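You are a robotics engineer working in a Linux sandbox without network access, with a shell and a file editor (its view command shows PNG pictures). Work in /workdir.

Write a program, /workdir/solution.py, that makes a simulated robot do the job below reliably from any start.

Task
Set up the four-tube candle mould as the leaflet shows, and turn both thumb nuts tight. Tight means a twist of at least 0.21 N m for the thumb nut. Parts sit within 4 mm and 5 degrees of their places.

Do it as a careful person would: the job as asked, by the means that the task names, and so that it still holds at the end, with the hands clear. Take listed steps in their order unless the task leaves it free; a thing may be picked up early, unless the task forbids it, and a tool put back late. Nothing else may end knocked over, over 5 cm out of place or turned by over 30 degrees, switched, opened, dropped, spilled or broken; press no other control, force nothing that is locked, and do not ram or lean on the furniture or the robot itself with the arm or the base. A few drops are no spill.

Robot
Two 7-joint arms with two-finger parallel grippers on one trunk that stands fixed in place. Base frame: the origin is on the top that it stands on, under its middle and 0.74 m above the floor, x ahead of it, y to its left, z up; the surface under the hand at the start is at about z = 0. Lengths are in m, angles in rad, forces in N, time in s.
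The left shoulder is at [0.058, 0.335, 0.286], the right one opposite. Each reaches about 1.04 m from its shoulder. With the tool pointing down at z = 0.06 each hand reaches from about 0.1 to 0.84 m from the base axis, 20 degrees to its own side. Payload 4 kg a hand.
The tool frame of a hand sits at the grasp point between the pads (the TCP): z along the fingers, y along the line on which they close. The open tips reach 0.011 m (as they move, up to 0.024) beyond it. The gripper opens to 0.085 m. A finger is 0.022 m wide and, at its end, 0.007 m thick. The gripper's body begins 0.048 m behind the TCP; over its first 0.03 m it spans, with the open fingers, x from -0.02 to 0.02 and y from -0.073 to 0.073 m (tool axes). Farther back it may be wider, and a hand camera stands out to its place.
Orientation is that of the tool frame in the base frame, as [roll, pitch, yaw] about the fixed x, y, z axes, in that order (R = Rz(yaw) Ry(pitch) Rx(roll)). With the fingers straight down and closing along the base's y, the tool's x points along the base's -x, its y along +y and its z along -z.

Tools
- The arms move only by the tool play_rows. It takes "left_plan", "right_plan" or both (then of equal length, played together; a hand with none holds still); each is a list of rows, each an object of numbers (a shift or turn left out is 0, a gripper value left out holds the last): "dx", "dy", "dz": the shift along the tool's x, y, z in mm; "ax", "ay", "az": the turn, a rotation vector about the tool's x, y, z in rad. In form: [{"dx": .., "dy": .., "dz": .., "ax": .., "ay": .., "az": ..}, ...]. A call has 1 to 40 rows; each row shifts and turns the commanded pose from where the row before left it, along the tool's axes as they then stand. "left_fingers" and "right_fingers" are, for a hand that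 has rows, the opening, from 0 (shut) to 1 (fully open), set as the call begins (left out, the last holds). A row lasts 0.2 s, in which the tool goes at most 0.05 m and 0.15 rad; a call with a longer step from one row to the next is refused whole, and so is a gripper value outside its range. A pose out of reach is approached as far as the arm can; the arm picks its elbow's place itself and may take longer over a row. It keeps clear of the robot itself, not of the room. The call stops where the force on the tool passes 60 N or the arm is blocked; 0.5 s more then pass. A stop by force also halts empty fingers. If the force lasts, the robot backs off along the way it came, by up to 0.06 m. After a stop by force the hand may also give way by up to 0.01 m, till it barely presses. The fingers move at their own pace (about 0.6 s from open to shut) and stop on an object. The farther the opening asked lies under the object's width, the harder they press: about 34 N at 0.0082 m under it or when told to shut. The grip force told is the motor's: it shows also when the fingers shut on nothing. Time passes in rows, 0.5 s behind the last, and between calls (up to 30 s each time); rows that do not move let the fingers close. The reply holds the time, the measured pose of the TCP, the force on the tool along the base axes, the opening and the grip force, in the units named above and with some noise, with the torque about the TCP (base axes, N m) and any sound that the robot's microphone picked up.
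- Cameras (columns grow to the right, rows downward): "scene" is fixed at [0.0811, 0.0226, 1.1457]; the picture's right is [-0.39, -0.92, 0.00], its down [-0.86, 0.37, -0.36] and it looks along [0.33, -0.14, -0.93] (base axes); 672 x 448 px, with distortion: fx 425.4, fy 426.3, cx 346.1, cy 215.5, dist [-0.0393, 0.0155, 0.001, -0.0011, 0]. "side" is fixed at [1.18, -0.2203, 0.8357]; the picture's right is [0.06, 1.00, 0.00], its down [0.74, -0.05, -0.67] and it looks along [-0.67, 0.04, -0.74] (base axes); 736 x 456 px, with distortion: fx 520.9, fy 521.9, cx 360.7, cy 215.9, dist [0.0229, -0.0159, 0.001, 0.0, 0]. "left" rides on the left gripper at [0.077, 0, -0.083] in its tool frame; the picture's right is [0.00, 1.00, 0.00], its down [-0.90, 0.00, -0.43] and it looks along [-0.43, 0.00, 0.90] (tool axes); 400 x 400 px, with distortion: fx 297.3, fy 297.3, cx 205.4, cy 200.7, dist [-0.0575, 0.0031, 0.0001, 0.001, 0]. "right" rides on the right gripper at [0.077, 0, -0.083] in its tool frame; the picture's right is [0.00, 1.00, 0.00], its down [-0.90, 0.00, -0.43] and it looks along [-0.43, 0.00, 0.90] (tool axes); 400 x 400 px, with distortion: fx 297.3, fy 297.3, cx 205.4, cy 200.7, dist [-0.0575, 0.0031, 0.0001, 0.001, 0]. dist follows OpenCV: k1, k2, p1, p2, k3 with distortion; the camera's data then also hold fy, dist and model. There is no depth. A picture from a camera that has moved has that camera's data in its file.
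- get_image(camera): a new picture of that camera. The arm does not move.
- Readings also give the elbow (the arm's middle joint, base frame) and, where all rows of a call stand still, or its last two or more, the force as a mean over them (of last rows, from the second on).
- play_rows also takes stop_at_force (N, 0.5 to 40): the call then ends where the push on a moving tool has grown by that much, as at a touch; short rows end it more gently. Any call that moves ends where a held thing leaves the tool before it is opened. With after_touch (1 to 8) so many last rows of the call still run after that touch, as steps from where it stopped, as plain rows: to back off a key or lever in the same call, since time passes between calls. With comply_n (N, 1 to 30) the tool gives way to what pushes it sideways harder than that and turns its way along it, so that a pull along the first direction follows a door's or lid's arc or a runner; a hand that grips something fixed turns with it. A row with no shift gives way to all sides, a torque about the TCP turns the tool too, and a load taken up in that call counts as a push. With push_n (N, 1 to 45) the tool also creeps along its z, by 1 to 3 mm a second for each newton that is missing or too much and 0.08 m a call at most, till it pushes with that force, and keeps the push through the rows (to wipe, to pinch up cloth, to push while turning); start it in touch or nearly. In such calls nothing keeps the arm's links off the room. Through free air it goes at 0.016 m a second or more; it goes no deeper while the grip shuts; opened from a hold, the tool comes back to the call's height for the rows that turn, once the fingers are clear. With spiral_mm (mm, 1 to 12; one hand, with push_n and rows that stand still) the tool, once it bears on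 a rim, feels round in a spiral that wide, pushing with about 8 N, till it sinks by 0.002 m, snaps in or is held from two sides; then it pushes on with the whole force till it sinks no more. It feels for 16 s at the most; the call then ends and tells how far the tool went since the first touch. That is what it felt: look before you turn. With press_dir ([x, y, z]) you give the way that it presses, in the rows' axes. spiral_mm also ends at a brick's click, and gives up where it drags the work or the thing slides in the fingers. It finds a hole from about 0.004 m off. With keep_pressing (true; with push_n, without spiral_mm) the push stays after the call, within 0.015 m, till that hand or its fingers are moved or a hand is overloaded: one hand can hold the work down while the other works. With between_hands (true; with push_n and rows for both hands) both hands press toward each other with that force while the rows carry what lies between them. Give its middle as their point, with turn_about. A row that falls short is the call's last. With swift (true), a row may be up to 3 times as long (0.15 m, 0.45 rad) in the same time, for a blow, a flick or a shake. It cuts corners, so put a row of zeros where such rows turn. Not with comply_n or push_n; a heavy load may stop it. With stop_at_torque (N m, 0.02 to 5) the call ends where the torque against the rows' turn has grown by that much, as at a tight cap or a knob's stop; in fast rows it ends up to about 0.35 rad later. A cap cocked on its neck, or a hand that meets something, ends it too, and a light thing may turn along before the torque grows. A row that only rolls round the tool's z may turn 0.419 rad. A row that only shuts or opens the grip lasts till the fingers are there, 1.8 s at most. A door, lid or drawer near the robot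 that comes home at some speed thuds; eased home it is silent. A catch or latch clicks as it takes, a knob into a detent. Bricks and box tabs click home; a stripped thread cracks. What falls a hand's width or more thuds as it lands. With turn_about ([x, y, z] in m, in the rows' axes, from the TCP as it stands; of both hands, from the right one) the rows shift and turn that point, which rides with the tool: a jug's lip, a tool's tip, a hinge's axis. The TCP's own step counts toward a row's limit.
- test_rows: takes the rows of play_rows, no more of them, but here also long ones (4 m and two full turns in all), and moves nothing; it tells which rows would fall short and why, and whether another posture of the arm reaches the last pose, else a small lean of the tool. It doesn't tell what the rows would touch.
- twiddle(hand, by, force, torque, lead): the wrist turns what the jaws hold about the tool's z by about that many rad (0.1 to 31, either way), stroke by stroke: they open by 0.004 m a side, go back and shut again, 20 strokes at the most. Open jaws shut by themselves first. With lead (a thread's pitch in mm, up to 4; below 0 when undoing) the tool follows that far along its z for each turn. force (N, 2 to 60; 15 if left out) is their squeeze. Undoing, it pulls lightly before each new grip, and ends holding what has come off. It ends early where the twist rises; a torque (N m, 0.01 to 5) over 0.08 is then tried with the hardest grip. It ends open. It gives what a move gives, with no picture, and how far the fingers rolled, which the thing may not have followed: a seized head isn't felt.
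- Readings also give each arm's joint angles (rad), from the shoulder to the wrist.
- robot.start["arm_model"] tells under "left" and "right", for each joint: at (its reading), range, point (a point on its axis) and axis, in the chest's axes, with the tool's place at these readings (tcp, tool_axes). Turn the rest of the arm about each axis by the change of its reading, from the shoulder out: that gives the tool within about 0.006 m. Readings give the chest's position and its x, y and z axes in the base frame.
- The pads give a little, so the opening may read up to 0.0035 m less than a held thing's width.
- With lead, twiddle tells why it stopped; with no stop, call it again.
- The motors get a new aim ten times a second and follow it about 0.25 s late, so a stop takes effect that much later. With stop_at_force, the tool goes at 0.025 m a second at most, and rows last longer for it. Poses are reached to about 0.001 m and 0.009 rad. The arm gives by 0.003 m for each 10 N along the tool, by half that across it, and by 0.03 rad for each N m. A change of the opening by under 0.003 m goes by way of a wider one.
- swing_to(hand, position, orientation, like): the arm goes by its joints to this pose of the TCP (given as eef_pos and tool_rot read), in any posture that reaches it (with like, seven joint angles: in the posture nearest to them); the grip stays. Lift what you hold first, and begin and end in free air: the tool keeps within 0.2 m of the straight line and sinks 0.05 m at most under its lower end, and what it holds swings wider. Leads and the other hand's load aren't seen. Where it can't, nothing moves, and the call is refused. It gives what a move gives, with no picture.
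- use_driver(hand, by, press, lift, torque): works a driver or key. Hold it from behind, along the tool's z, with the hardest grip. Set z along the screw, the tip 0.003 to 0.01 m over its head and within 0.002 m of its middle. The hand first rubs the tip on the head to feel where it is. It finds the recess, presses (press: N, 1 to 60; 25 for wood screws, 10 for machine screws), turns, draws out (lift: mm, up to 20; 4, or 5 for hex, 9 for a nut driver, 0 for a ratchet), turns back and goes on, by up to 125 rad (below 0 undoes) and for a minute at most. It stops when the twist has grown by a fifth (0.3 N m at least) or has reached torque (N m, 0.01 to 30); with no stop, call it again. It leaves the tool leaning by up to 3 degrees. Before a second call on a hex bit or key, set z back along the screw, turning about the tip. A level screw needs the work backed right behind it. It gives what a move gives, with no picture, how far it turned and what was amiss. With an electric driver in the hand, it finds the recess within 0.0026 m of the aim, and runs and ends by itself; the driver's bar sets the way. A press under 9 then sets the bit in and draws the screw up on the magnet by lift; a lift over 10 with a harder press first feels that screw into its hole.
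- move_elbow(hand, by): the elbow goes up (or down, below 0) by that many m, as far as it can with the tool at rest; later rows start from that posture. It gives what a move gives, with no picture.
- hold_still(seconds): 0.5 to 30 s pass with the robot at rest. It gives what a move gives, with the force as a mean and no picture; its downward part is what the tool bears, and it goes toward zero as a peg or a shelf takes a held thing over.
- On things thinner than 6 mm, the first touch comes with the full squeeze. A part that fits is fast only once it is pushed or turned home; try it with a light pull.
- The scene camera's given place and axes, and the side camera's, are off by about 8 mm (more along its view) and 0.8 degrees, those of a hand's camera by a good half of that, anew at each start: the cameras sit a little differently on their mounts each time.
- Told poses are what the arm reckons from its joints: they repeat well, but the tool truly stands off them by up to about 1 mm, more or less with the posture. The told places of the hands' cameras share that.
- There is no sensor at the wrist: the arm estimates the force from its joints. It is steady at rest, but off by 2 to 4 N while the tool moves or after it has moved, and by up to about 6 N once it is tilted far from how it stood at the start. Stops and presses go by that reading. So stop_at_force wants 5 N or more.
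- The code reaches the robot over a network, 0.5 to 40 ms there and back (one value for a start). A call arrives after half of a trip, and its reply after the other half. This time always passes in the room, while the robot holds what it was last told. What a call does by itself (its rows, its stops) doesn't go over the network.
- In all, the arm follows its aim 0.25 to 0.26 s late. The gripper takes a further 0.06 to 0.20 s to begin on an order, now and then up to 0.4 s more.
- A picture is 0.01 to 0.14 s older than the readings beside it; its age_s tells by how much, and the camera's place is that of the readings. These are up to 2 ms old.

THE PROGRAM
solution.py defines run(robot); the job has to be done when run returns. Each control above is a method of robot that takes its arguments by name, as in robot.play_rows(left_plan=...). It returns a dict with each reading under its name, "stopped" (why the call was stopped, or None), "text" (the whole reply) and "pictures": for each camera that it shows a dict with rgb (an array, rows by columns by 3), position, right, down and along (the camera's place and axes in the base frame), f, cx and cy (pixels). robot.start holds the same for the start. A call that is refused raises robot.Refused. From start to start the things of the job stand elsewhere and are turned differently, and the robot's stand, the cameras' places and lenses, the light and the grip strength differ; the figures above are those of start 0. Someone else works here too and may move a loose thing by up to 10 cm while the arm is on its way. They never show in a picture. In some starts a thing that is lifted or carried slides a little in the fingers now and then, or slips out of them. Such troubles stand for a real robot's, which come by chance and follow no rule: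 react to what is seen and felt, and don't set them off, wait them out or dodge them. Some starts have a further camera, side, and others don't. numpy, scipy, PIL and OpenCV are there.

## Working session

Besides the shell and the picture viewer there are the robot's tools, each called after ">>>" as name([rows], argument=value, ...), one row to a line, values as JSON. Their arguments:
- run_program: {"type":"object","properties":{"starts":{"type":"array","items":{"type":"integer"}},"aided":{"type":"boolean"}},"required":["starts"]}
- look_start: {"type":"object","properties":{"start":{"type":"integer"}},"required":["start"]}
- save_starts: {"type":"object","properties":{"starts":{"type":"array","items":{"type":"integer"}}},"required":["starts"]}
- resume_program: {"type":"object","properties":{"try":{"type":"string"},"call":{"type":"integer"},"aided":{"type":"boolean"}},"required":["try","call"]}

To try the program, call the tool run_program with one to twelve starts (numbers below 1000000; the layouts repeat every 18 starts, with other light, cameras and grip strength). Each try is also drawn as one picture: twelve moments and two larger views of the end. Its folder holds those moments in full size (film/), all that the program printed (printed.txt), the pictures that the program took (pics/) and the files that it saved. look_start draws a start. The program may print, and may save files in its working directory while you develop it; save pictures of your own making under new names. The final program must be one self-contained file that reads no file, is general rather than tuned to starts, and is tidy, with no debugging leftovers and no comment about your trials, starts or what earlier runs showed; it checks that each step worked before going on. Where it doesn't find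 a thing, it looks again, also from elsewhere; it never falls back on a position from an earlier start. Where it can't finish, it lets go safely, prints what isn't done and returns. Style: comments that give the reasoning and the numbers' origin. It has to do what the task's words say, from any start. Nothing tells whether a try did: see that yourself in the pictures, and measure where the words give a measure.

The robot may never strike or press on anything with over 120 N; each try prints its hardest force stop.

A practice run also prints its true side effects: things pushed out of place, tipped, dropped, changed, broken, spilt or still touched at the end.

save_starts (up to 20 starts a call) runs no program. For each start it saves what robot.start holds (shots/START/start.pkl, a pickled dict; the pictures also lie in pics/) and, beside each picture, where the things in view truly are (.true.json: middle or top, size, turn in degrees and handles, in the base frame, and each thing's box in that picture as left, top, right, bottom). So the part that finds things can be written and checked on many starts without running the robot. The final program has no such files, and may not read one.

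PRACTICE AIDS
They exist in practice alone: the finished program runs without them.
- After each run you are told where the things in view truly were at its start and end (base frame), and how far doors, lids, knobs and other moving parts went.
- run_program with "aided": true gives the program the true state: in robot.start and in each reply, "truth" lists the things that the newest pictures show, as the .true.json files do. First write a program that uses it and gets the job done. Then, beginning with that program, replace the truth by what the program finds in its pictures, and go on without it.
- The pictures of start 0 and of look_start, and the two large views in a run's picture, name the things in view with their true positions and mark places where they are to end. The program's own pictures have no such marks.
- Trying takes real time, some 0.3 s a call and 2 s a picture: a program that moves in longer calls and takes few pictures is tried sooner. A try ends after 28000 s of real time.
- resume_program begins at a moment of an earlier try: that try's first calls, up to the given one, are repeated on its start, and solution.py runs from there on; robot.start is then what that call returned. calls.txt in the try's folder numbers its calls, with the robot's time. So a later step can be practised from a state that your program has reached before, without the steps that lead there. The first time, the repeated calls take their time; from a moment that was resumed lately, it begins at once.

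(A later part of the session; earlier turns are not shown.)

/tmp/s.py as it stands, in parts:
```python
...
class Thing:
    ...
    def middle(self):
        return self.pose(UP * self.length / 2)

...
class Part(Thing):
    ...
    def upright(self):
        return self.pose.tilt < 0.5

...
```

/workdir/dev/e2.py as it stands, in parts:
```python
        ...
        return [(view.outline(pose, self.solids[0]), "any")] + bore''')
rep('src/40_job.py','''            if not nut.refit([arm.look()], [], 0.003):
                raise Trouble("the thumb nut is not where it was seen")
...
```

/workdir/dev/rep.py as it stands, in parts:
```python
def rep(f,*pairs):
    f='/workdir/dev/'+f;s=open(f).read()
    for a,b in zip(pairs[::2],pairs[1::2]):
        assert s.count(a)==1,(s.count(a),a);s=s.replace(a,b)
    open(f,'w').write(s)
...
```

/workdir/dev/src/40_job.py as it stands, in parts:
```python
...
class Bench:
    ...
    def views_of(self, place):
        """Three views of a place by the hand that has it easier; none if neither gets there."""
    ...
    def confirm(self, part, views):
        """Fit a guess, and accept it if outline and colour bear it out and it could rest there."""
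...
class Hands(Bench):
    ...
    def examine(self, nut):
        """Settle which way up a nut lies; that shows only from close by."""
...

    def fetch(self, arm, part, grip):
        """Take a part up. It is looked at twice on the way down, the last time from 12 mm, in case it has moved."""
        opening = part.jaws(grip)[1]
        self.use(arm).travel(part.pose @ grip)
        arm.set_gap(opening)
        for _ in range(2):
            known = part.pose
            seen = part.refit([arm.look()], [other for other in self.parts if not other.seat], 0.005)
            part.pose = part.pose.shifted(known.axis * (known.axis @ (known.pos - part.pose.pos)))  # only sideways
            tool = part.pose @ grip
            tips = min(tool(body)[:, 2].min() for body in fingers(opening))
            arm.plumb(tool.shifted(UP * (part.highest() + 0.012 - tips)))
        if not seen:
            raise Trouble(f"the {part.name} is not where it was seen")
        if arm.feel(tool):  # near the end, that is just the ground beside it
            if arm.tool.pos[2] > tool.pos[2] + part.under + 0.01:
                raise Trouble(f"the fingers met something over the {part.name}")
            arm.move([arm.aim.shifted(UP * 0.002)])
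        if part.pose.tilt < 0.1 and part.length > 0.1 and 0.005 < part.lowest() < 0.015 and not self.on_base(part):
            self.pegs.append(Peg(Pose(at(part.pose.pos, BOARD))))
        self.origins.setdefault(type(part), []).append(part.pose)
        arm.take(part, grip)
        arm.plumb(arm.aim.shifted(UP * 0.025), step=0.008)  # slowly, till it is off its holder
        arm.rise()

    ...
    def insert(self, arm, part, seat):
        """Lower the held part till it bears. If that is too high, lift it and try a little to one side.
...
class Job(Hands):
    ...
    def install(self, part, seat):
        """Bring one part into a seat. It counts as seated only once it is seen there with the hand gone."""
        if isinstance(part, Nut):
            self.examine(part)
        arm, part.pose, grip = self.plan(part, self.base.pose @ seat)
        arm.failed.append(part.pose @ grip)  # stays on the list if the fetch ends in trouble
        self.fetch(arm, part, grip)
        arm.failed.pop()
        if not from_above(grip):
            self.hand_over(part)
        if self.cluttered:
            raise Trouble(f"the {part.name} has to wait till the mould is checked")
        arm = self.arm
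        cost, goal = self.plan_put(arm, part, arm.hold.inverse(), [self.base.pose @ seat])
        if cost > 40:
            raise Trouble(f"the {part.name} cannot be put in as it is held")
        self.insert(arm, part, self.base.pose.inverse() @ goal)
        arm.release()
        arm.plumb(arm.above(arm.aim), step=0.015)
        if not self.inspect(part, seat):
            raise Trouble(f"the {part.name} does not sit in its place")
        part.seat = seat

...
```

```bash
cd /workdir/dev; cat src/20_things.py
```

```text
# --------------------------------------------------------------------------------------------------- the mould

HOLES = (-0.057, -0.019, 0.019, 0.057)  # along the base, from its middle
STUDS = (-0.118, 0.118)
BASE_TOP = 0.019  # this and the following are heights over the table
STUD_TOP = 0.164
BOARD = 0.009  # the top of the blue boards on which the parts are kept
PERCH = 0.023  # the flange of a seated wick pin, on which its tube stands
CLEAR = 0.195  # loads are carried 3 cm over the studs, and no higher than need be, as they may slip
TALL = 0.29  # clears the standing leaflet (0.265)


class Thing:
    """Something of known shape. Its frame is at the middle of its foot, with z up as it sits in the mould.

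    A subclass gives `solids` (convex clouds of points) and edges(view, pose): the lines of points that a view
    should show, each with the name of the map that falls outward across it.
    """

    name, solids, length, round = "", [], 0.0, False
    least = 0.45  # the support from which it counts as seen: about half of what a clean outline gets

    def __init__(self, pose):
        self.pose = pose
        self.seat = None  # its place in the base's frame, once it is known to sit there
        self.score = 0.0

    def bodies(self):
        return [self.pose(solid) for solid in self.solids]

    def lowest(self):
        return min(body[:, 2].min() for body in self.bodies())

    def highest(self):
        return max(body[:, 2].max() for body in self.bodies())

    def middle(self):
        return self.pose(UP * self.length / 2)

    def marks(self, view, pose):
        """The edges by which it is recognised."""
        return self.edges(view, pose)

    def refit(self, views, others, sideways, heights=(0.0, 0.0), tilt=0.0, yaw=0.05):
        """Look for it within so much of its pose; if it is seen there, take the new pose and return True."""
        if not views:
            return False
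        solids = [body for other in others if other is not self for body in other.bodies()
                  if body[:, 2].max() > self.lowest() + 0.004]
        # First the best of all shifts, in steps just under the blur's 2 px and with a slight liking for small ones.
        step = 1.8 * norm(self.middle() - views[0].camera.pos) / views[0].lens[0, 0]
        shifts = box((-sideways, sideways), (-sideways, sideways), np.divide(heights, 2), step) * [1, 1, 2]
        ranges = np.array([sideways, sideways, heights[1] - heights[0]]) + 1e-6
        scores = support(views, self.marks, self.pose, solids, shifts) - 0.06 * ((shifts / ranges) ** 2).sum(1)
        yaw = 0.0 if self.round and self.pose.tilt < 0.3 else yaw
        reaches = (5, 4, 3, 2, 1.5) if tilt or yaw else (1.5, 1.5, 1.0)
        pose = fit(views, self.edges, self.pose, [*ranges / 4, tilt, tilt, yaw], reaches, solids,
                   self.length / 2, shifts[scores.argmax()])
        self.score = support(views, self.marks, pose, solids)[0]
        seen = self.score > min(self.least, Thing.least)
        if seen:
            self.pose = pose
        return seen


def slabs(view, colour, z, length, width):
    """The poses of the patches of about that size; side faces and a wrong z make a patch some cm larger."""
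    return [pose for long, wide, area, pose in view.patches(colour, z)
            if -0.04 < long - length < 0.07 and abs(wide - width) < 0.03 and area > 0.5 * length * width]


class Base(Thing):
    name = "mould base"
    solids = [box((-0.14, 0.14), (-0.04, 0.04), (0, BASE_TOP), 0.0065)]
    solids += [drum(0.004, BASE_TOP, STUD_TOP, x) for x in STUDS]

    def marks(self, view, pose):
        return [(view.outline(pose, self.solids[0]), "greener")]

    def edges(self, view, pose):
        return self.marks(view, pose) + [(circle(0.0053, BASE_TOP, x, 16), "darker") for x in HOLES]


class Mouths(Thing):
    """The mouths of the four seated tubes, at which the plate is aimed through its holes."""

    name = "row of tubes"
    solids = [circle(0.012, 0.143, x) for x in HOLES]

    def edges(self, view, pose):
        return [(mouth, "darker") for mouth in self.solids]


class Stud(Thing):
    """The end of a stud above the plate, at which a nut is aimed."""

    name = "stud"
    solids = [np.vstack([drum(0.004, 0.142, STUD_TOP - 0.001), circle(0.003, STUD_TOP)])]

    def edges(self, view, pose):
        return [(view.outline(pose, self.solids[0]), "any")]


class Peg(Thing):
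    """The holder that is left on a board where a part stood; the fingers have to miss it."""

    solids = [drum(0.012, 0, 0.014)]


class Part(Thing):
    """A thing that has to be put into the mould.

    A subclass also gives its `colour`, its `seats`, its `width` between the fingers and the `opening` with which
    they come down, the heights at which it is held when it stands (`grip`) or lies (`waists`), the height of its
    foot just over whatever it goes into (`entry`), and guesses(survey) for where it stands.
    """

    round, reversible = True, False
    leans = (0.2, 0.3, 0.4, 0.5)  # of the hand, best first; it brings the camera nearer to straight above the part
    under = -0.002  # how far the finger tips may reach below it
    sway = 0.0  # how far it may tip in the fingers
    slide = 0.032  # how far it may slide down in them
    high = 0.006  # stopped higher than this over its seat, it is not in
    play = 0.0013  # its room to each side in the seat
    push = 7  # N at which lowering it ends: clear of the 4 N that the force reading may be off
    target = None  # what it is aimed at, if not the base

    def skin(self):
        """Points at which its colour should show."""
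        return self.pose(self.solids[0] * [0.7, 0.7, 1])

    def spine(self):
        return self.pose(UP * np.linspace(0.008, self.length - 0.004, 20)[:, None])

    def tint(self, views):
        """From 0 to 1, how far it looks right inside its outline. Metal mirrors, so a fifth of its colour will do."""
        return min(1.0, 5 * max(view.sample(self.colour, view.project(self.skin())).mean() for view in views))

    def fill(self, views):
        """The share of its length that has its colour in most views."""
        return np.median([view.sample(self.colour, view.project(self.spine())) for view in views], 0).mean()

    def facing(self, views, side, least):
        """The views that look onto its top (side 1) or its underside (side -1)."""
        return [view for view in views if side * unit(view.camera.pos - self.pose.pos) @ self.pose.axis > least]

    def silhouette(self, view):
        return view.shadow(self.bodies())

    def settle(self):
        """Heights are seen to some 3 mm only: lift it out of the table, or rest it on the table or board it is near."""
        if self.reversible and not self.upright():
            ends = self.pose([[0, 0, 0], UP * self.length])
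            ends[:, 2] = np.maximum(ends[:, 2], self.width / 2 * np.sin(self.pose.tilt))
            self.pose = Pose(ends[0], onto(UP, unit(ends[1] - ends[0])))
        for level in (0.0, BOARD):
            if abs(max(self.lowest(), 0.0) - level) < 0.0035:
                self.pose = self.pose.shifted(UP * (level - self.lowest()))

    def sits(self, seat):
        """A little stricter than the task's 4 mm and 5 degrees. It can't be too low, and a nut screws 8 mm down."""
        offset = self.pose.pos - seat.pos
        return norm(offset[:2]) < 0.0035 and -0.012 < offset[2] < min(self.high, 0.006) and self.pose.tilt < 0.07

    def refit_held(self, view):
        """Measure it in the hand. One view can't tell a slide from a shift, so the likelier slide is tried first."""
        held = self.pose
        if self.slide and self.refit([view], [], 0.0, (-self.slide, 0.002)) and norm(self.pose.pos - held.pos) < 0.002:
            self.pose = held
        return self.refit([view], [], 0.003, tilt=self.sway)

    def excludes(self, other):
        """Whether both would take up the same room, other than as a tube does round a seated pin."""
        near = np.linalg.norm(self.spine()[:, None] - other.spine(), axis=2) < 0.015
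        return (near[:2, :2].any() or near.any(1).mean() > 0.4) and (type(other) is type(self) or not other.seat)

    def covers(self, other):
        """Whether, of two seated parts, this one sits over the other."""
        x, _, z = self.seat.pos - other.seat.pos
        return z > 0 and abs(x) < sum(part.solids[0][:, 0].max() for part in (self, other))

    def upright(self):
        return self.pose.tilt < 0.5

    def spins(self):
        """The turns about its axis that change nothing."""
        count = 16 if self.round else 2
        return np.arange(count) * 2 * np.pi / count

    def ways(self):
        """Ways to take it: (its pose, the tool's rotation, the spot between the pads, a dislike)."""
        if self.upright():
            for lean, spin in product(self.leans, self.spins()):
                yield self.pose, self.pose.rot @ attitude(spin, lean), UP * self.grip, 5 * abs(lean - self.leans[0])
            return
        # Lying, it is taken across its lower half, which leaves its head to the other hand.
        ends = [self.pose, self.pose @ Pose(UP * self.length, turn([np.pi, 0, 0]))][:1 + self.reversible]
        for pose, sense, lean, roll in product(ends, (1, -1), (0, 0.3, -0.3, 0.6, -0.6), self.spins()):
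            rot = turn(pose.axis * roll) @ attitude(heading(pose.axis * sense), lean)
            if abs(rot[2, 1]) < 0.4 and rot[2, 2] < -0.7:  # fingers nearly level, tool within 45 degrees of down
                for height in self.waists:
                    yield pose, rot, UP * height, 6 * abs(rot[2, 1]) + 3 * abs(lean) + 30 * abs(height - self.waists[0])

    def jaws(self, grip):
        """The fingers' gap when they hold it, and when they come down."""
        return self.width, self.opening

    def grips(self):
        """Its pose, a grip (the tool's pose in its frame) and a dislike for each way, with the tips off the ground."""
        floor = self.lowest() - self.under
        for pose, rot, spot, dislike in self.ways():
            tool = Pose(pose(spot) - rot[:, 2] * PAD, rot)
            tips = min(tool(body)[:, 2].min() for gap in self.jaws(pose.inverse() @ tool) for body in fingers(gap))
            yield pose, pose.inverse() @ tool.shifted(UP * max(0.0, floor - tips)), dislike

    def second_grips(self, grip):
        """Grips from its head end, with the fingers crosswise to those of the given one."""
        rots = [attitude(heading(grip.rot[:, 1] * side), self.leans[0]) for side in (1, -1)]
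        return [Pose(UP * self.grip - rot[:, 2] * PAD, rot) for rot in rots]

    def counter_grips(self, grip):
        """The second grips that keep 5 mm from the first hand, also while that lets go."""
        hand = grip(np.vstack(halves(hand_boxes(self.jaws(grip)[0] + LOOSE), 0.008)))
        return (other for other in self.second_grips(grip) if clearance(other, self.width + WIDE, hand) > 0.005)

    @classmethod
    def fallen(cls, survey, places):
        """Guesses for where it lies after a fall or a knock; `places` are its vacant seats."""
        return []

    @classmethod
    def along(cls, bar):
        return bar @ Pose([-cls.length / 2, 0, 0], turn([0, np.pi / 2, 0]))


class Pin(Part):
    """A brass plug with a stub below it, which goes into the base, and a thin shaft above it."""

    name, colour, length, width, opening = "wick pin", "brass", 0.144, 0.0032, 0.02
    seats = [Pose([x, 0, 0.009]) for x in HOLES]
    grip, waists, entry = 0.113, (0.05, 0.065, 0.08), 0.024
    slide, high = 0.0, 0.005  # its slide is felt, not seen: see Hands.gauge
    plug = np.vstack([drum(0.0141, 0.010, 0.014), circle(0.0095, 0.026)])
    solids = [plug, drum(0.0016, 0.026, 0.144), drum(0.004, 0, 0.01)]

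    @property
    def least(self):
        return Thing.least if self.pose.tilt < 0.15 else 0.35  # a shaft of 2 px makes a poor outline

    def edges(self, view, pose):
        far = norm(view.camera.pos - pose.pos) > 0.22  # from there on the shaft is under 4 px wide
        edges = [(view.outline(pose, self.plug), "brassier" if far and pose.tilt > 0.5 else "any")]
        if pose.tilt > 0.15:
            edges.append((view.outline(pose, self.solids[1]), "thinner" if far else "any"))
        return edges

    def tint(self, views):
        # A plug that is cocked in its hole has much the same outline, so the shaft has to tell.
        leans = self.pose.tilt < 0.15 and self.shaft(views, self.pose(UP * 0.016))[2] < 0.985
        return 0.0 if leans else super().tint(views)

    @staticmethod
    def shaft(views, plug):
        """The direction in which all views show a thin line leaving a plug; upright, unless another is clearer."""
        height = np.linspace(1, -0.35, 8000)  # directions 2 degrees apart, on a golden spiral
        azimuth = np.arange(len(height)) * np.pi * (3 - np.sqrt(5))
        axes = np.column_stack([*(np.sqrt(1 - height ** 2) * [np.cos(azimuth), np.sin(azimuth)]), height])
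        contrast = np.ones(len(axes))
        for view in views:
            pixels = view.project(plug + axes[:, None] * np.linspace(0.03, 0.12, 15)[:, None])
            across = unit(pixels[:, -1:] - pixels[:, :1])[..., ::-1] * [-2.5, 2.5]
            left, right = [view.sample("any", pixels) - view.sample("any", pixels + side) for side in (across, -across)]
            ridge = np.sqrt(np.clip((left * right).sum(2), 0, 0.3 ** 2))
            contrast *= (ridge * view.shows(pixels)).mean(1) ** (1 / len(views))
        axis = axes[contrast.argmax()]
        return UP if axis[2] > 0.99 or contrast.max() < max(0.1, 1.5 * contrast[height > 0.998].max()) else axis

    @classmethod
    def guesses(cls, survey):
        for spot in survey.spots(survey.ring(survey.plans("brass", 0.024).mean(0), 0, 0.013), 0.22):
            plug = survey.middle_of("brass", at(spot, 0.024), 0.02)
            axis = cls.shaft(survey.views, plug)
            yield Pose(plug - axis * 0.016, onto(UP, axis))


class Tube(Part):
    """Its polished wall mirrors what is round it, so from above it is known by its dark mouth in a bright rim."""

    name, colour, length, width, opening = "tube", "grey", 0.12, 0.027, 0.044
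    seats = [Pose([x, 0, PERCH]) for x in HOLES]
    grip, waists, entry = 0.091, (0.05, 0.032, 0.015), 0.045
    solids = [drum(0.0135, 0, 0.12)]
    reversible, play = True, 0.003

    def skin(self):
        return self.pose(circle(0.0128, 0.12))

    def tint(self, views):
        return super().tint(views) if self.pose.tilt < 0.6 else self.fill(views)

    def edges(self, view, pose):
        if pose.tilt > 0.6:  # lying, its flanks mirror the table, and only the upper four fifths look grey
            return [(view.outline(pose, self.solids[0] * [0.8, 0.8, 1] + pose.rot[2] * 0.005), "hue")]
        if unit(view.camera.pos - pose(UP * 0.12)) @ pose.axis < 0.55:  # too slanting a view for the mouth
            return [(view.outline(pose, self.solids[0]), "any")]
        return [(circle(0.012, 0.12), "darker")]

    @classmethod
    def guesses(cls, survey, level=BOARD / 2):
        mouths = [survey.ring(plan, 0.012, 0.0145) - survey.ring(plan, 0.005, 0.0105)
                  for plan in survey.plans("lighter", 0.12 + level)]
        return [Pose(at(spot, level)) for spot in survey.spots(np.min(mouths, 0), 0.5)]

    @classmethod
    def fallen(cls, survey, places):
        for pose in cls.guesses(survey, PERCH):
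            yield pose
            mouth = pose(UP * cls.length)
            for place in places:  # knocked, it leans out of its seat by up to 30 degrees, held by the pin's stub
                if 0.01 < apart(mouth, place.pos) < 0.07:
                    yield Pose(mouth, onto(UP, unit(mouth - at(place.pos, 0.012)))) @ Pose(-UP * cls.length)
        yield from map(cls.along, survey.bars("greyer", 0.011, 0.12))


class Spacer(Part):
    name, colour, length, width, opening = "spacer sleeve", "black", 0.117, 0.019, 0.038
    seats = [Pose([x, 0, BASE_TOP]) for x in STUDS]
    grip, waists, entry = 0.091, (0.05, 0.032, 0.015), STUD_TOP + 0.008
    solids = [drum(0.0095, 0, 0.117)]
    leans = (0.2, 0.0, 0.35, -0.2, 0.5)
    reversible, sway, play, high, least = True, 0.02, 0.002, 0.012, 0.5
    tint = Part.fill

    def edges(self, view, pose):
        # Its bore, black on black, shows only from close above.
        bore = [(circle(0.0052, 0.117), "darker")] if norm(view.camera.pos - pose(UP * 0.2)) < 0.08 else []
        return [(view.outline(pose, self.solids[0]), "darker")] + bore

    @classmethod
    def guesses(cls, survey, level=BOARD / 2):
        column = np.min([survey.plans("black", level + z) for z in (0.02, 0.06, 0.105)], (0, 1))
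        return [Pose(at(spot, level)) for spot in survey.spots(survey.ring(column, 0, 0.008), 0.5)]

    @classmethod
    def fallen(cls, survey, places):
        return chain(cls.guesses(survey, PERCH), map(cls.along, survey.bars("black", 0.0095, 0.117)))


class Plate(Part):
    """A slab 6 mm thick with four holes for the tubes, and round these the rim of a pan."""

    name, colour, length, width, opening = "top plate", "red", 0.018, 0.052, 0.072
    seats = [Pose([0, 0, 0.136])]  # on the spacer sleeves
    entry = STUD_TOP + 0.01
    solids = [solid[(abs(solid[:, :2]) > [0.075, 0.025]).any(1)]  # without the pan's inside, which fingers may enter
              for solid in (box((-0.135, 0.135), (-0.026, 0.026), (0, 0.006), 0.01),
                            box((-0.08, 0.08), (-0.026, 0.026), (0, 0.018), 0.01))]
    leans = (0.0, 0.08, -0.08, 0.18, -0.18, 0.3, -0.3)
    round, target, under, high, play = False, Mouths, 0.004, 0.0035, 0.0008
    push = 12  # it rubs on six things at once

    def edges(self, view, pose):
        eye = pose.inverse()(view.camera.pos)
        facing, edges = unit(eye)[2], []
        for x in HOLES if abs(facing) > 0.4 else ():
            # The view through a hole is bounded by its upper rim on one side and by its lower rim on the other.
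            rim = circle(0.0148, 0, x)[::int(np.sign(facing))]
            rim[:, 2] = 0.006 * (((eye - rim) * (rim - [x, 0, 0]))[:, :2].sum(1) * facing > 0)
            edges.append((rim, "unred"))
        slab, pan = [view.outline(pose, solid) for solid in self.solids]
        outline = stretches(slab, abs(slab[:, 0]) > 0.095)
        if abs(facing) < 0.6:
            outline += stretches(pan, abs(pan[:, 0]) < 0.075)
        return edges + [(stretch, "redder") for stretch in outline]

    def walls(self, views, z):
        """How clearly each view shows a line across the plate at each end of the pan."""
        shifts = ticks(-0.006, 0.006, 0.001)[:, None] * self.pose.rot[:, 0]
        walls = [self.pose(np.linspace((x, -0.02, z), (x, 0.02, z), 12)) for x in (-0.0785, 0.0785)]
        sums = [view.agreement(wall, "any", shifts, 0) for view, wall in product(views, walls)]
        return [total.max() / 12 for total, count in sums if count.min() == 12]

    def tint(self, views):
        # Only the pan's end walls tell the top from the underside: they score 0.9, a plain face 0.35.
        for z, side in ((0.0, -1), (0.018, 1)):
            walls = self.walls(self.facing(views, side, 0.5), z)
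            if walls and (np.median(walls) > 0.62) != (side > 0):
                return 0.0
        return 1.0

    def excludes(self, other):
        return isinstance(other, Plate)

    def refit_held(self, view):
        return self.refit([view], [], 0.005, (-0.012, 0.006), 0.02, 0.0)

    def silhouette(self, view):
        return cv2.dilate((view.maps["red"] > 0.5).astype(np.uint8), np.ones((5, 5), np.uint8))

    def jaws(self, grip):
        return super().jaws(grip) if abs(grip.rot[1, 1]) > 0.7 else (0.0084, 0.028)

    def ways(self):
        """Across its width; with no room beside it, by the web between two holes; on edge, by that edge."""
        spots = ([0, 0, 0], [0, -0.021, 0.009], [0, 0, 0.005], [0, 0.021, 0.009])
        for face, spin, lean, x in product(range(4), range(4), self.leans, (0.0, 0.038, -0.038)):
            rot = self.pose.rot @ turn([face * np.pi / 2, 0, 0]) @ attitude(spin * np.pi / 2, lean)
            if rot[2, 2] < -0.7 and not (spin % 2 and (face % 2 or abs(lean) > 0.1)):
                yield self.pose, rot, np.add(spots[face], [x, 0, 0]), 5 * abs(lean) + 100 * abs(x) + 6 * (spin % 2)

    def second_grips(self, grip):
        return [Pose([x, 0, PAD], attitude(spin)) for x, spin in product((0.0, 0.015, -0.015), self.spins())]

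    @classmethod
    def guesses(cls, survey):
        for view in survey.views:  # on its rack, the slab's top is 0.025 m high
            yield from (pose.shifted(-UP * 0.006) for pose in slabs(view, "red", 0.025, 0.27, 0.052))

    @classmethod
    def fallen(cls, survey, places):
        for bar, roll in product(survey.bars("red", 0.026, 0.27, (0.012, 0.045, 0.09, 0.16), 1), range(8)):
            # None of these is quite level, because only a tilted guess has its tilt fitted.
            yield bar @ Pose(np.zeros(3), turn([0.11 + roll * np.pi / 4, 0, 0])) @ Pose(-UP * 0.006)


class Nut(Part):
    """A knurled disc 10 mm thick on a boss 5 mm high."""

    name, colour, length, width, opening = "thumb nut", "brass", 0.015, 0.03, 0.046
    seats = [Pose([x, 0, 0.1495]) for x in STUDS]  # where it rests on the start of the thread
    grip, waists, entry = 0.010, (0.010,), STUD_TOP + 0.008
    solids = [np.vstack([drum(0.0146, 0.005, 0.015), circle(0.009, 0)])]
    leans = (0.0, -0.2, 0.2, -0.35, 0.35, -0.5, 0.5, -0.65)
    target, slide = Stud, 0.012
    turned = 0.0  # how far the fingers have rolled it

    def edges(self, view, pose):
        eye = pose.inverse()(view.camera.pos)
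        raised, between_pads = pose.pos[2] > 0.1, norm(eye) < 0.14
        # On the mould it stands out from the red plate by its colour, and the stud fills its hole.
        edges = [(view.outline(pose, self.solids[0]), "brassier" if raised and not between_pads else "any")]
        if unit(eye)[2] > 0.3 and (between_pads or not raised):
            edges.append((circle(0.0044, 0.015), "unyellow" if raised else "darker"))
        if unit(eye)[2] < -0.3:
            edges.append((circle(0.0044, 0)[::-1], "darker"))
        return edges

    def faces_agree(self, views):
        """Whether the ring of the boss shows on what is taken for its underside, and not on its top."""
        for z, side in ((0.0, -1), (0.015, 1)):
            total, count = sum((view.agreement(self.pose(circle(0.009, z)), "any", np.zeros((1, 3)), 0)[:, 0]
                                for view in self.facing(views, side, 0.3)), np.zeros(2))
            if count > 20 and (total / count > 0.16) != (side < 0):
                return False
        return True

    @staticmethod
    def attitudes(middle):
        """Poses about one middle: upright, tilted, on edge and upside down."""
        rings = [circle(np.sin(tilt), np.cos(tilt), n=count) for tilt, count in ((0.6, 5), (np.pi / 2, 8), (2.5, 5))]
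        for axis in np.vstack([UP, *rings, [0.001, 0, -1]]):
            yield Pose(middle - axis * 0.009, onto(UP, axis))

    @classmethod
    def guesses(cls, survey):
        for spot in survey.spots(survey.ring(survey.plans("brass", 0.016).mean(0), 0.006, 0.014), 0.22):
            yield Pose(at(spot, BOARD / 2))

    @classmethod
    def fallen(cls, survey, places):
        for z in (0.016, 0.15):  # on the table, on the plate
            for spot in survey.spots(survey.ring(survey.plans("brass", z).min(0), 0, 0.014), 0.15):
                yield from cls.attitudes(survey.middle_of("brass", at(spot, z), 0.022))
```

```bash
cd /workdir/dev; cat src/30_arm.py; cat hook_knock.py
```

```text
# ---------------------------------------------------------------------------------------------------- the arms

FULL_GAP = 0.085
PAD = 0.015  # how far beyond the TCP the middle of the nearly shut pads lies
LOOSE = 0.014  # the fingers open by this to let go: enough to come clear, and short of the neighbouring tube
WIDE = 0.03  # and by this to take a part from the other hand, where it is not seen


def hand_boxes(gap):
    """Half the hand as boxes (x, y and z ranges in the tool's frame): pad, finger, link, body, camera, wrist."""
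    # The fingers swing on links, so their tips reach farther as they shut.
    tip, y = np.interp(gap, [0, 0.025, 0.051, FULL_GAP], [0.024, 0.0234, 0.0202, 0.011]), gap / 2
    return np.array([[(-0.011, 0.011), (y, y + 0.008), (tip - 0.06, tip)],
                     [(-0.011, 0.011), (y, y + 0.015), (tip - 0.06, tip - 0.017)],
                     [(-0.02, 0.018), (y, y + 0.045), (-0.075, tip - 0.047)],
                     [(-0.025, 0.025), (0, 0.073), (-0.08, -0.046)],
                     [(0.02, 0.105), (0, 0.035), (-0.13, -0.066)],
                     [(-0.052, 0.052), (0, 0.06), (-0.36, -0.078)]])


def halves(boxes, step=1.0):
    return [box(*sides, step) * [1, mirror, 1] for sides in boxes for mirror in (1, -1)]


def fingers(gap):
    return halves(hand_boxes(gap)[:3])


# The edges of the open pads as the hand's own camera sees them.
PAD_EDGES = [(np.linspace(*ends, 8) * [1, side, 1])[::side] for side in (1, -1) for ends in (
    ((0.011, 0.0443, -0.013), (0.011, 0.0443, 0.009)),
    ((0.008, 0.04275, 0.0113), (-0.008, 0.04275, 0.0113)),
    ((-0.011, 0.04275, 0.009), (-0.011, 0.04275, -0.013)))]
# All of the hand but its fingers, with a margin of 15 mm.
HAND_BULK = np.vstack(halves(hand_boxes(FULL_GAP)[3:] + [-0.015, 0.015], 0.04))


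def clearance(tool, gap, cloud):
    """The distance from the hand to the nearest point of a cloud, up to 1 cm."""
    local = tool.inverse()(cloud)
    local[:, 1] = abs(local[:, 1])
    local = local[(abs(local[:, 0] - 0.025) < 0.09) & (local[:, 1] < 0.1) & (local[:, 2] < 0.035)][:, None]
    boxes = hand_boxes(gap)
    outside = np.maximum(np.maximum(boxes[..., 0] - local, local - boxes[..., 1]), 0)
    return np.linalg.norm(outside, axis=2).min(initial=0.01)


class Arm:
    """One arm with its gripper, its camera and what it holds."""

    NEAR, FAR = 0.255, 0.712  # from shoulder to wrist, with the elbow almost at its stop and almost straight

    def __init__(self, robot, name, space):
        self.robot, self.name, self.space = robot, name, space
        model = robot.start["arm_model"][name]
        chest = Pose(robot.start["chest position"], np.array(robot.start["chest axes"]).T)
        self.zero, self.limits = np.array(model["at"]), np.array(model["range"])
        self.points, self.axes = chest(model["point"]), np.array(model["axis"]) @ chest.rot.T
        self.home = chest @ Pose(model["tcp"], np.array(model["tool_axes"]).T)
        # With all joints at 0 the arm points straight up, and its axes lie along z, y, z, y, z, y, z.
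        stretched, points, axes = self.forward(np.zeros(7))
        self.stretched, self.sense = stretched.rot, np.sign(axes.sum(1))
        self.shoulder = at(points[0], points[1][2])
        self.upper, self.fore = norm(points[3] - points[1]), norm(points[5] - points[3])
        self.hand = norm(stretched.pos - points[5])
        self.part, self.hold, self.width = None, None, 0.0  # what it holds, its pose in the tool's frame, its width
        self.failed = []  # tool poses that have not worked out
        self.read(robot.start)
        self.aim = self.tool  # the commanded pose, from which rows count
        self.lens = self.tool.inverse() @ View(robot.start["pictures"][name]).told
        self.mount = np.zeros(6)  # by how much the camera sits off its told pose

    # Planning

    def forward(self, q):
        """The tool's pose, and a point and the axis of each joint, for joint angles."""
        moved, points, axes = Pose(np.zeros(3)), [], []
        for axis, point, angle in zip(self.axes, self.points, q - self.zero):
            points.append(moved(point))
            axes.append(moved.rot @ axis)
            step = turn(axis * angle)
            moved = moved @ Pose(point - step @ point, step)
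        return moved @ self.home, np.array(points), np.array(axes)

    def wrist(self, tool):
        """From the shoulder to the wrist."""
        return tool.pos - self.hand * tool.axis - self.shoulder

    def reaches(self, tool):
        return self.NEAR - 0.001 < norm(self.wrist(tool)) < self.FAR + 0.001

    def within_reach(self, tool):
        """The tool, moved on its level toward or away from the shoulder as far as is needed to reach it."""
        wrist = self.wrist(tool)
        radius = norm(wrist[:2])
        least, most = [np.sqrt(max(span ** 2 - wrist[2] ** 2, 0.01)) for span in (self.NEAR, self.FAR)]
        return tool.shifted(unit(at(wrist, 0)) * (np.clip(radius, least, most) - radius))

    def inverse(self, tool):
        """Joint angles with the elbow up, high over the work; None if there are none."""
        wrist = self.wrist(tool)
        span = norm(wrist)
        cos = (span ** 2 - self.upper ** 2 - self.fore ** 2) / (2 * self.upper * self.fore)
        if abs(cos) > 0.97:
            return None
        bend = np.arccos(cos)
        lift = np.arccos(wrist[2] / span) - np.arcsin(self.fore * np.sin(bend) / span)
        # The right elbow is swung aside, since a shelf stands beside and behind that shoulder.
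        swivel = np.interp(heading(wrist), [0.0, 0.8], [0.5, -0.3]) if self.name == "right" else 0.0
        q = np.array([heading(wrist), lift, -swivel, bend, 0, 0, 0]) * self.sense
        free = [0, 1, 3]
        for _ in range(5):
            straight, points, axes = self.forward(q)
            miss = self.shoulder + wrist - points[5]
            if norm(miss) < 0.001:
                break
            jacobian = np.cross(axes[free], points[5] - points[free]).T
            q[free] += np.clip(np.linalg.lstsq(jacobian, miss, rcond=1e-3)[0], -0.4, 0.4)
        else:
            return None
        rest = self.stretched @ straight.rot.T @ tool.rot @ self.stretched.T  # the wrist makes it by z, y, z turns
        a, b = np.arctan2(rest[1, 2], rest[0, 2]), np.arccos(np.clip(rest[2, 2], -1, 1))
        c = np.arctan2(rest[2, 1], -rest[2, 0])
        if abs(a) > 2.0:
            a, b, c = wrap(a + np.pi), -b, wrap(c + np.pi)
        q[4:] = np.array([a, b, c]) * self.sense[4:]
        return q if ((q > self.limits[:, 0] + 0.04) & (q < self.limits[:, 1] - 0.04)).all() else None

    def strain(self, tool):
        """How awkward a pose is. All costs share one scale: 1 is a slight dislike, 40 is past trying."""
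        q = self.inverse(tool) if self.reaches(tool) else None
        if q is None or max(abs(q[4]), abs(q[6])) > 2.75:  # leaves the wrist room for corrections
            return np.inf
        cost = 0.2 * q[6] ** 2 + 0.2 * q[4] ** 2
        bulk = tool(HAND_BULK)
        for column, top in ((self.shoulder, 0.3), (self.shoulder * [1, -1, 1], 0.6)):  # the two shoulders' columns
            room = np.linalg.norm(bulk[bulk[:, 2] < top, :2] - column[:2], axis=1).min(initial=1.0)
            cost += (max(0.0, 0.11 - room) / 0.02) ** 2
        cost += 3 * sum(apart(tool.pos, other.pos) < 0.05 and norm(tool.rot - other.rot) < 0.5 for other in self.failed)
        if self.name == "right":  # the upper arm should neither turn nor lean toward the shelf
            cost += 20 * max(0.0, -0.2 - q[0]) + 20 * max(0.0, 0.15 - q[1])
        else:  # the forearm should not reach across in front of the resting right arm
            cost += (max(0.0, -0.15 - tool(-UP * self.hand)[1]) / 0.02) ** 2
        return cost

    def vantage(self, target, distance, twist=0.0, side=0.0, out=0.0):
        """Cost, tool pose and slant for a look at a target, slanted to the side and as near as may be by `out`."""
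        bearing = heading(target - self.shoulder)
        options = []
        for slant in np.linspace(-0.7, 0.7, 15):
            tip = turn(about_z(bearing) @ [side, -slant, 0])
            rot = tip @ attitude(bearing + twist, 0.35)  # the target then lies just over the fingers in the picture
            tool = Pose(target + tip[:, 2] * distance - rot @ self.lens.pos, rot)
            tool = tool.shifted(tip[:, 2] * max(0.0, TALL - tool.pos[2]) / tip[2, 2])
            cramped = 20 * max(0.0, 0.25 - norm(self.wrist(tool)[:2]))
            options.append((self.strain(tool) + cramped + 5 * (slant - out) ** 2, tool, slant))
        return min(options, key=lambda option: option[0])

    def vantages(self, target):
        """Three looks about 25 degrees apart, which fixes heights and sees behind most things."""
        first, last = [self.vantage(target, 0.44, side=side) for side in (-0.24, 0.24)]
        others = [self.vantage(target, 0.44, out=first[2] + change) for change in (-0.4, 0.4)]
        return first, min(others, key=lambda option: option[0] - 5 * abs(option[2] - first[2])), last

    # Moving

    def read(self, reply):
        rot = Rotation.from_euler("xyz", reply[self.name + "_tool_rot"]).as_matrix()
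        self.tool = Pose(reply[self.name + "_eef_pos"], rot)
        self.q = np.array(reply[self.name + "_joint angles"])
        self.gap = reply[self.name + "_finger_gap"]

    def command(self, control, aim, **arguments):
        """Every move goes through here, so that a part that has slipped out is noticed at once."""
        try:
            reply = getattr(self.robot, control)(**arguments)
        except self.robot.Refused as refusal:
            raise Refusal(f"the {self.name} arm refused a move ({refusal})") from refusal
        self.read(reply)
        self.aim = self.tool if reply["stopped"] or aim is None else aim
        if self.part:
            self.part.pose = self.tool @ self.hold
            if self.gap < max(0.0015, self.width - 0.0045) or self.gap > self.width + 0.004:  # the pads give 3.5 mm
                name, self.part = self.part.name, None
                raise Trouble(f"the {name} is not between the fingers")
        return reply

    def follow(self, path, step=0.03, still=0, gap=None, **options):
        """Go straight from pose to pose in rows of at most `step` and 0.12 rad. Returns why it stopped, or None."""
        rows, aim = [], self.aim
        for target in path:
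            shift, spin = target.pos - aim.pos, turn_of(aim.rot.T @ target.rot)
            count = int(np.ceil(max(norm(shift) / step, norm(spin) / 0.12, 1)))
            for i in range(count):
                local = shift @ aim.rot @ turn(spin * i / count) * 1000
                rows.append(dict(zip(("dx", "dy", "dz", "ax", "ay", "az"), (np.append(local, spin) / count).tolist())))
            aim = target
        options[self.name + "_plan"] = rows + [{"dz": 0.0}] * still
        if gap is not None:
            options[self.name + "_fingers"] = float(np.clip(gap / FULL_GAP, 0, 1))
        return self.command("play_rows", aim, **options)["stopped"]

    def move(self, path, **options):
        """Follow a path on which nothing should be met."""
        stopped = self.follow(path, **options)
        if stopped:
            raise Trouble(f"the {self.name} arm was stopped ({stopped})")

    def feel(self, tool, force=Part.push):
        """Creep toward a pose; the answer is true if something was met on the way."""
        return self.follow([tool], step=0.005, stop_at_force=force)

    def set_gap(self, gap):
        self.follow([], still=3, gap=gap)

    def plumb(self, tool, **options):
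        """Go straight up or down to a pose, bending the way only where the reach ends."""
        count = int(abs(tool.pos[2] - self.aim.pos[2]) / 0.027) + 2
        self.move([self.within_reach(tool.at_height(z))
                   for z in np.linspace(self.aim.pos[2], tool.pos[2], count)], **options)

    def above(self, tool, level=CLEAR):
        """The pose raised till hand and load are over a level, and the forearm (7 cm thick) over the leaflet."""
        bodies = halves(hand_boxes(0.0))
        if self.part:
            bodies += [self.hold(solid) for solid in self.part.solids]
        lowest = min(tool(body)[:, 2].min() for body in bodies)
        return tool.shifted(UP * max(0.0, level - lowest, 0.36 - tool(-UP * self.hand)[2]))

    def rise(self, level=CLEAR):
        top = self.above(self.aim, level)
        if top.pos[2] > self.aim.pos[2] + 0.003:
            self.plumb(top)

    def swing(self, tool, like=None, halvings=2):
        """Go by the joints into the planned posture. A swing that would stray too far is made in halves."""
        like = self.inverse(tool) if like is None else like
        if like is None:
            raise Trouble(f"a pose is out of the {self.name} arm's reach")
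        try:
            stopped = self.command("swing_to", tool, hand=self.name, position=tool.pos.tolist(), like=like.tolist(),
                                   orientation=Rotation.from_matrix(tool.rot).as_euler("xyz").tolist())["stopped"]
        except Refusal:
            if not halvings:
                self.failed.append(tool)
                raise
            half = (self.q + like) / 2
            between = Pose((self.aim.pos + tool.pos) / 2, self.forward(half)[0].rot)
            self.swing(self.within_reach(self.above(between, TALL)), half, halvings - 1)
            return self.swing(tool, like, halvings - 1)
        if stopped:
            raise Trouble(f"the {self.name} arm was stopped ({stopped})")

    def travel(self, tool):
        """Go up, across and to just above a pose: higher where the air is in doubt or the hand lies on its side."""
        lane = np.linspace(at(self.aim.pos, 0), at(tool.pos, 0), 12)[:, None] + circle(0.04, CLEAR, n=8)
        level = TALL if self.space.doubt(lane.reshape(-1, 3)) or self.aim.axis[2] > -0.6 else CLEAR
        self.rise(level)
        self.swing(self.within_reach(self.above(tool, level)))
        if self.aim.pos[2] > self.above(tool).pos[2] + 0.003:
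            self.plumb(self.above(tool))

    def straighten(self, spin, bearing):
        """Stand the upper arm upright, turned by `spin`, with the forearm level toward a bearing and the hand down."""
        q = np.array([spin, 0, wrap(bearing - spin), 1.55, 0, 1.59, self.q[6] * self.sense[6]]) * self.sense
        self.swing(self.forward(q)[0], q)

    def park(self):
        """Rest high on its own side, out of the way of the other arm and of the fixed cameras' view."""
        bearing, radius = (-0.22, 0.53) if self.name == "right" else (0.7, 0.34)
        rest = Pose(at(self.shoulder, 0.36) + about_z(bearing)[:, 0] * radius, attitude(bearing))
        if norm(rest.pos - self.tool.pos) < 0.01:
            return
        spin, lean, swivel = (self.q * self.sense)[:3]
        if lean < 0 and abs(swivel) > 1.0:  # twisted over backward at the shoulder: untwist it while it is upright
            self.straighten(spin, bearing)
        elif self.name == "right" and spin < -0.7 and lean < 0.2:
            # The elbow is tucked in behind the shelf's post, and has to come straight out before it goes forward.
            self.straighten(0.5, spin + swivel)
        self.travel(rest)

    # Camera and fingers

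    def look(self):
        view = View(self.robot.get_image(camera=self.name)["pictures"][self.name])
        view.tool, view.told = self.tool, self.tool @ self.lens
        view.remount(self.mount)
        view.covered = view.shadow([self.tool(body) for body in fingers(self.gap)])
        return view

    def take(self, part, grip):
        """Shut on a part, which centres it between the fingers, and check by their gap that it is there."""
        self.set_gap(0.0)
        miss = self.tool.inverse()((part.pose @ grip).pos)
        self.part, self.hold, self.width = part, Pose(miss * [1, 0, 1]) @ grip.inverse(), part.jaws(grip)[0]
        self.follow([], still=1)

    def release(self):
        self.part = None
        self.set_gap(self.gap + LOOSE)

# practice: knock a seated pin and a seated tube aside, then recover them
_inst=Job.install
def _install(self,part,seat):
    if not hasattr(self,'knocks'): self.knocks={Tube:Pin,Spacer:Tube};self.rk=np.random.RandomState(int(self.robot.start['left_eef_pos'][1]*1e4))
    K=self.knocks.get(type(part))
    if K and len(self.vacant(type(part)))<=2:
        del self.knocks[type(part)];S=[p for p in self.parts if p.seat]
        C=[p for p in S if type(p) is K and not any(o.covers(p) for o in S)];v=C[self.rk.randint(len(C))]
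        d=self.base.pose.rot[:,1];d=d*np.sign(d@(np.array([.3,-.15,0])-self.base.pose.pos));arm=self.arm
        top=(self.base.pose@v.seat)(UP*v.length)
        tool=min((Pose(top-d*.04+UP*.008,attitude(heading(d)+a)) for a in (0,np.pi)),key=arm.strain)
        arm.travel(tool);arm.set_gap(0);arm.plumb(tool);far=self.rk.uniform(.035,.055);LOG('KNOCK',v.name,far)
        arm.follow([tool.shifted(d*(.04-.011-v.width/2+far))],step=.005);arm.follow([tool]);arm.rise();raise Trouble('knock')
    return _inst(self,part,seat)
Job.install=_install
```

```bash
cd /workdir/dev; cat > /tmp/e.py <<'EOF'
import sys; sys.path.insert(0,'/workdir/dev')
from rep import *
rep('src/40_job.py','''    def fetch(self, arm, part, grip):''','''    def remeasure(self, part):
        """A fallen part may have been found half hidden at a survey's edge: fit it again in views centred on it."""
        again = type(part)(part.pose)
        if self.confirm(again, self.views_of(part.middle())):
            part.pose = again.pose

    def fetch(self, arm, part, grip):''',
'''            self.examine(part)
''','''            self.examine(part)
        elif not part.upright():
            self.remeasure(part)
''')
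EOF
python /tmp/e.py; awk 'length>120' src/*.py; ./build hook_knock.py; export OMP_NUM_THREADS=1; timeout 500 python t24.py 0 5 9 13 2>&1 | tail -20
```

```text
0 Pr2 Pr2 Pr2 Pr3 Tr2 Tr3 Tr2 Tr4 Sr2 Sr2 Pr0 Nr0l Nl0l 2s
5 Pr2 Pr2 Pr3 Pr2 Tr2 Tr2 Tr4 Tr2 Sr2 Sr2 Pr0 Nr0l Nr0l 3s
9 Pr2 Pr2 Pr2 Pr2 Tr2 Tr3 Tr2 Tr4 Sr0 Sr2 Pr0 Nr2r Nl0l 3s
13 Pr2 Pr2 Pr3 Pr2 Tr2 Tr2 Tr4 Tr2 Sr2 Sr0 Pr0 Nr0l Nl2l 2s
```

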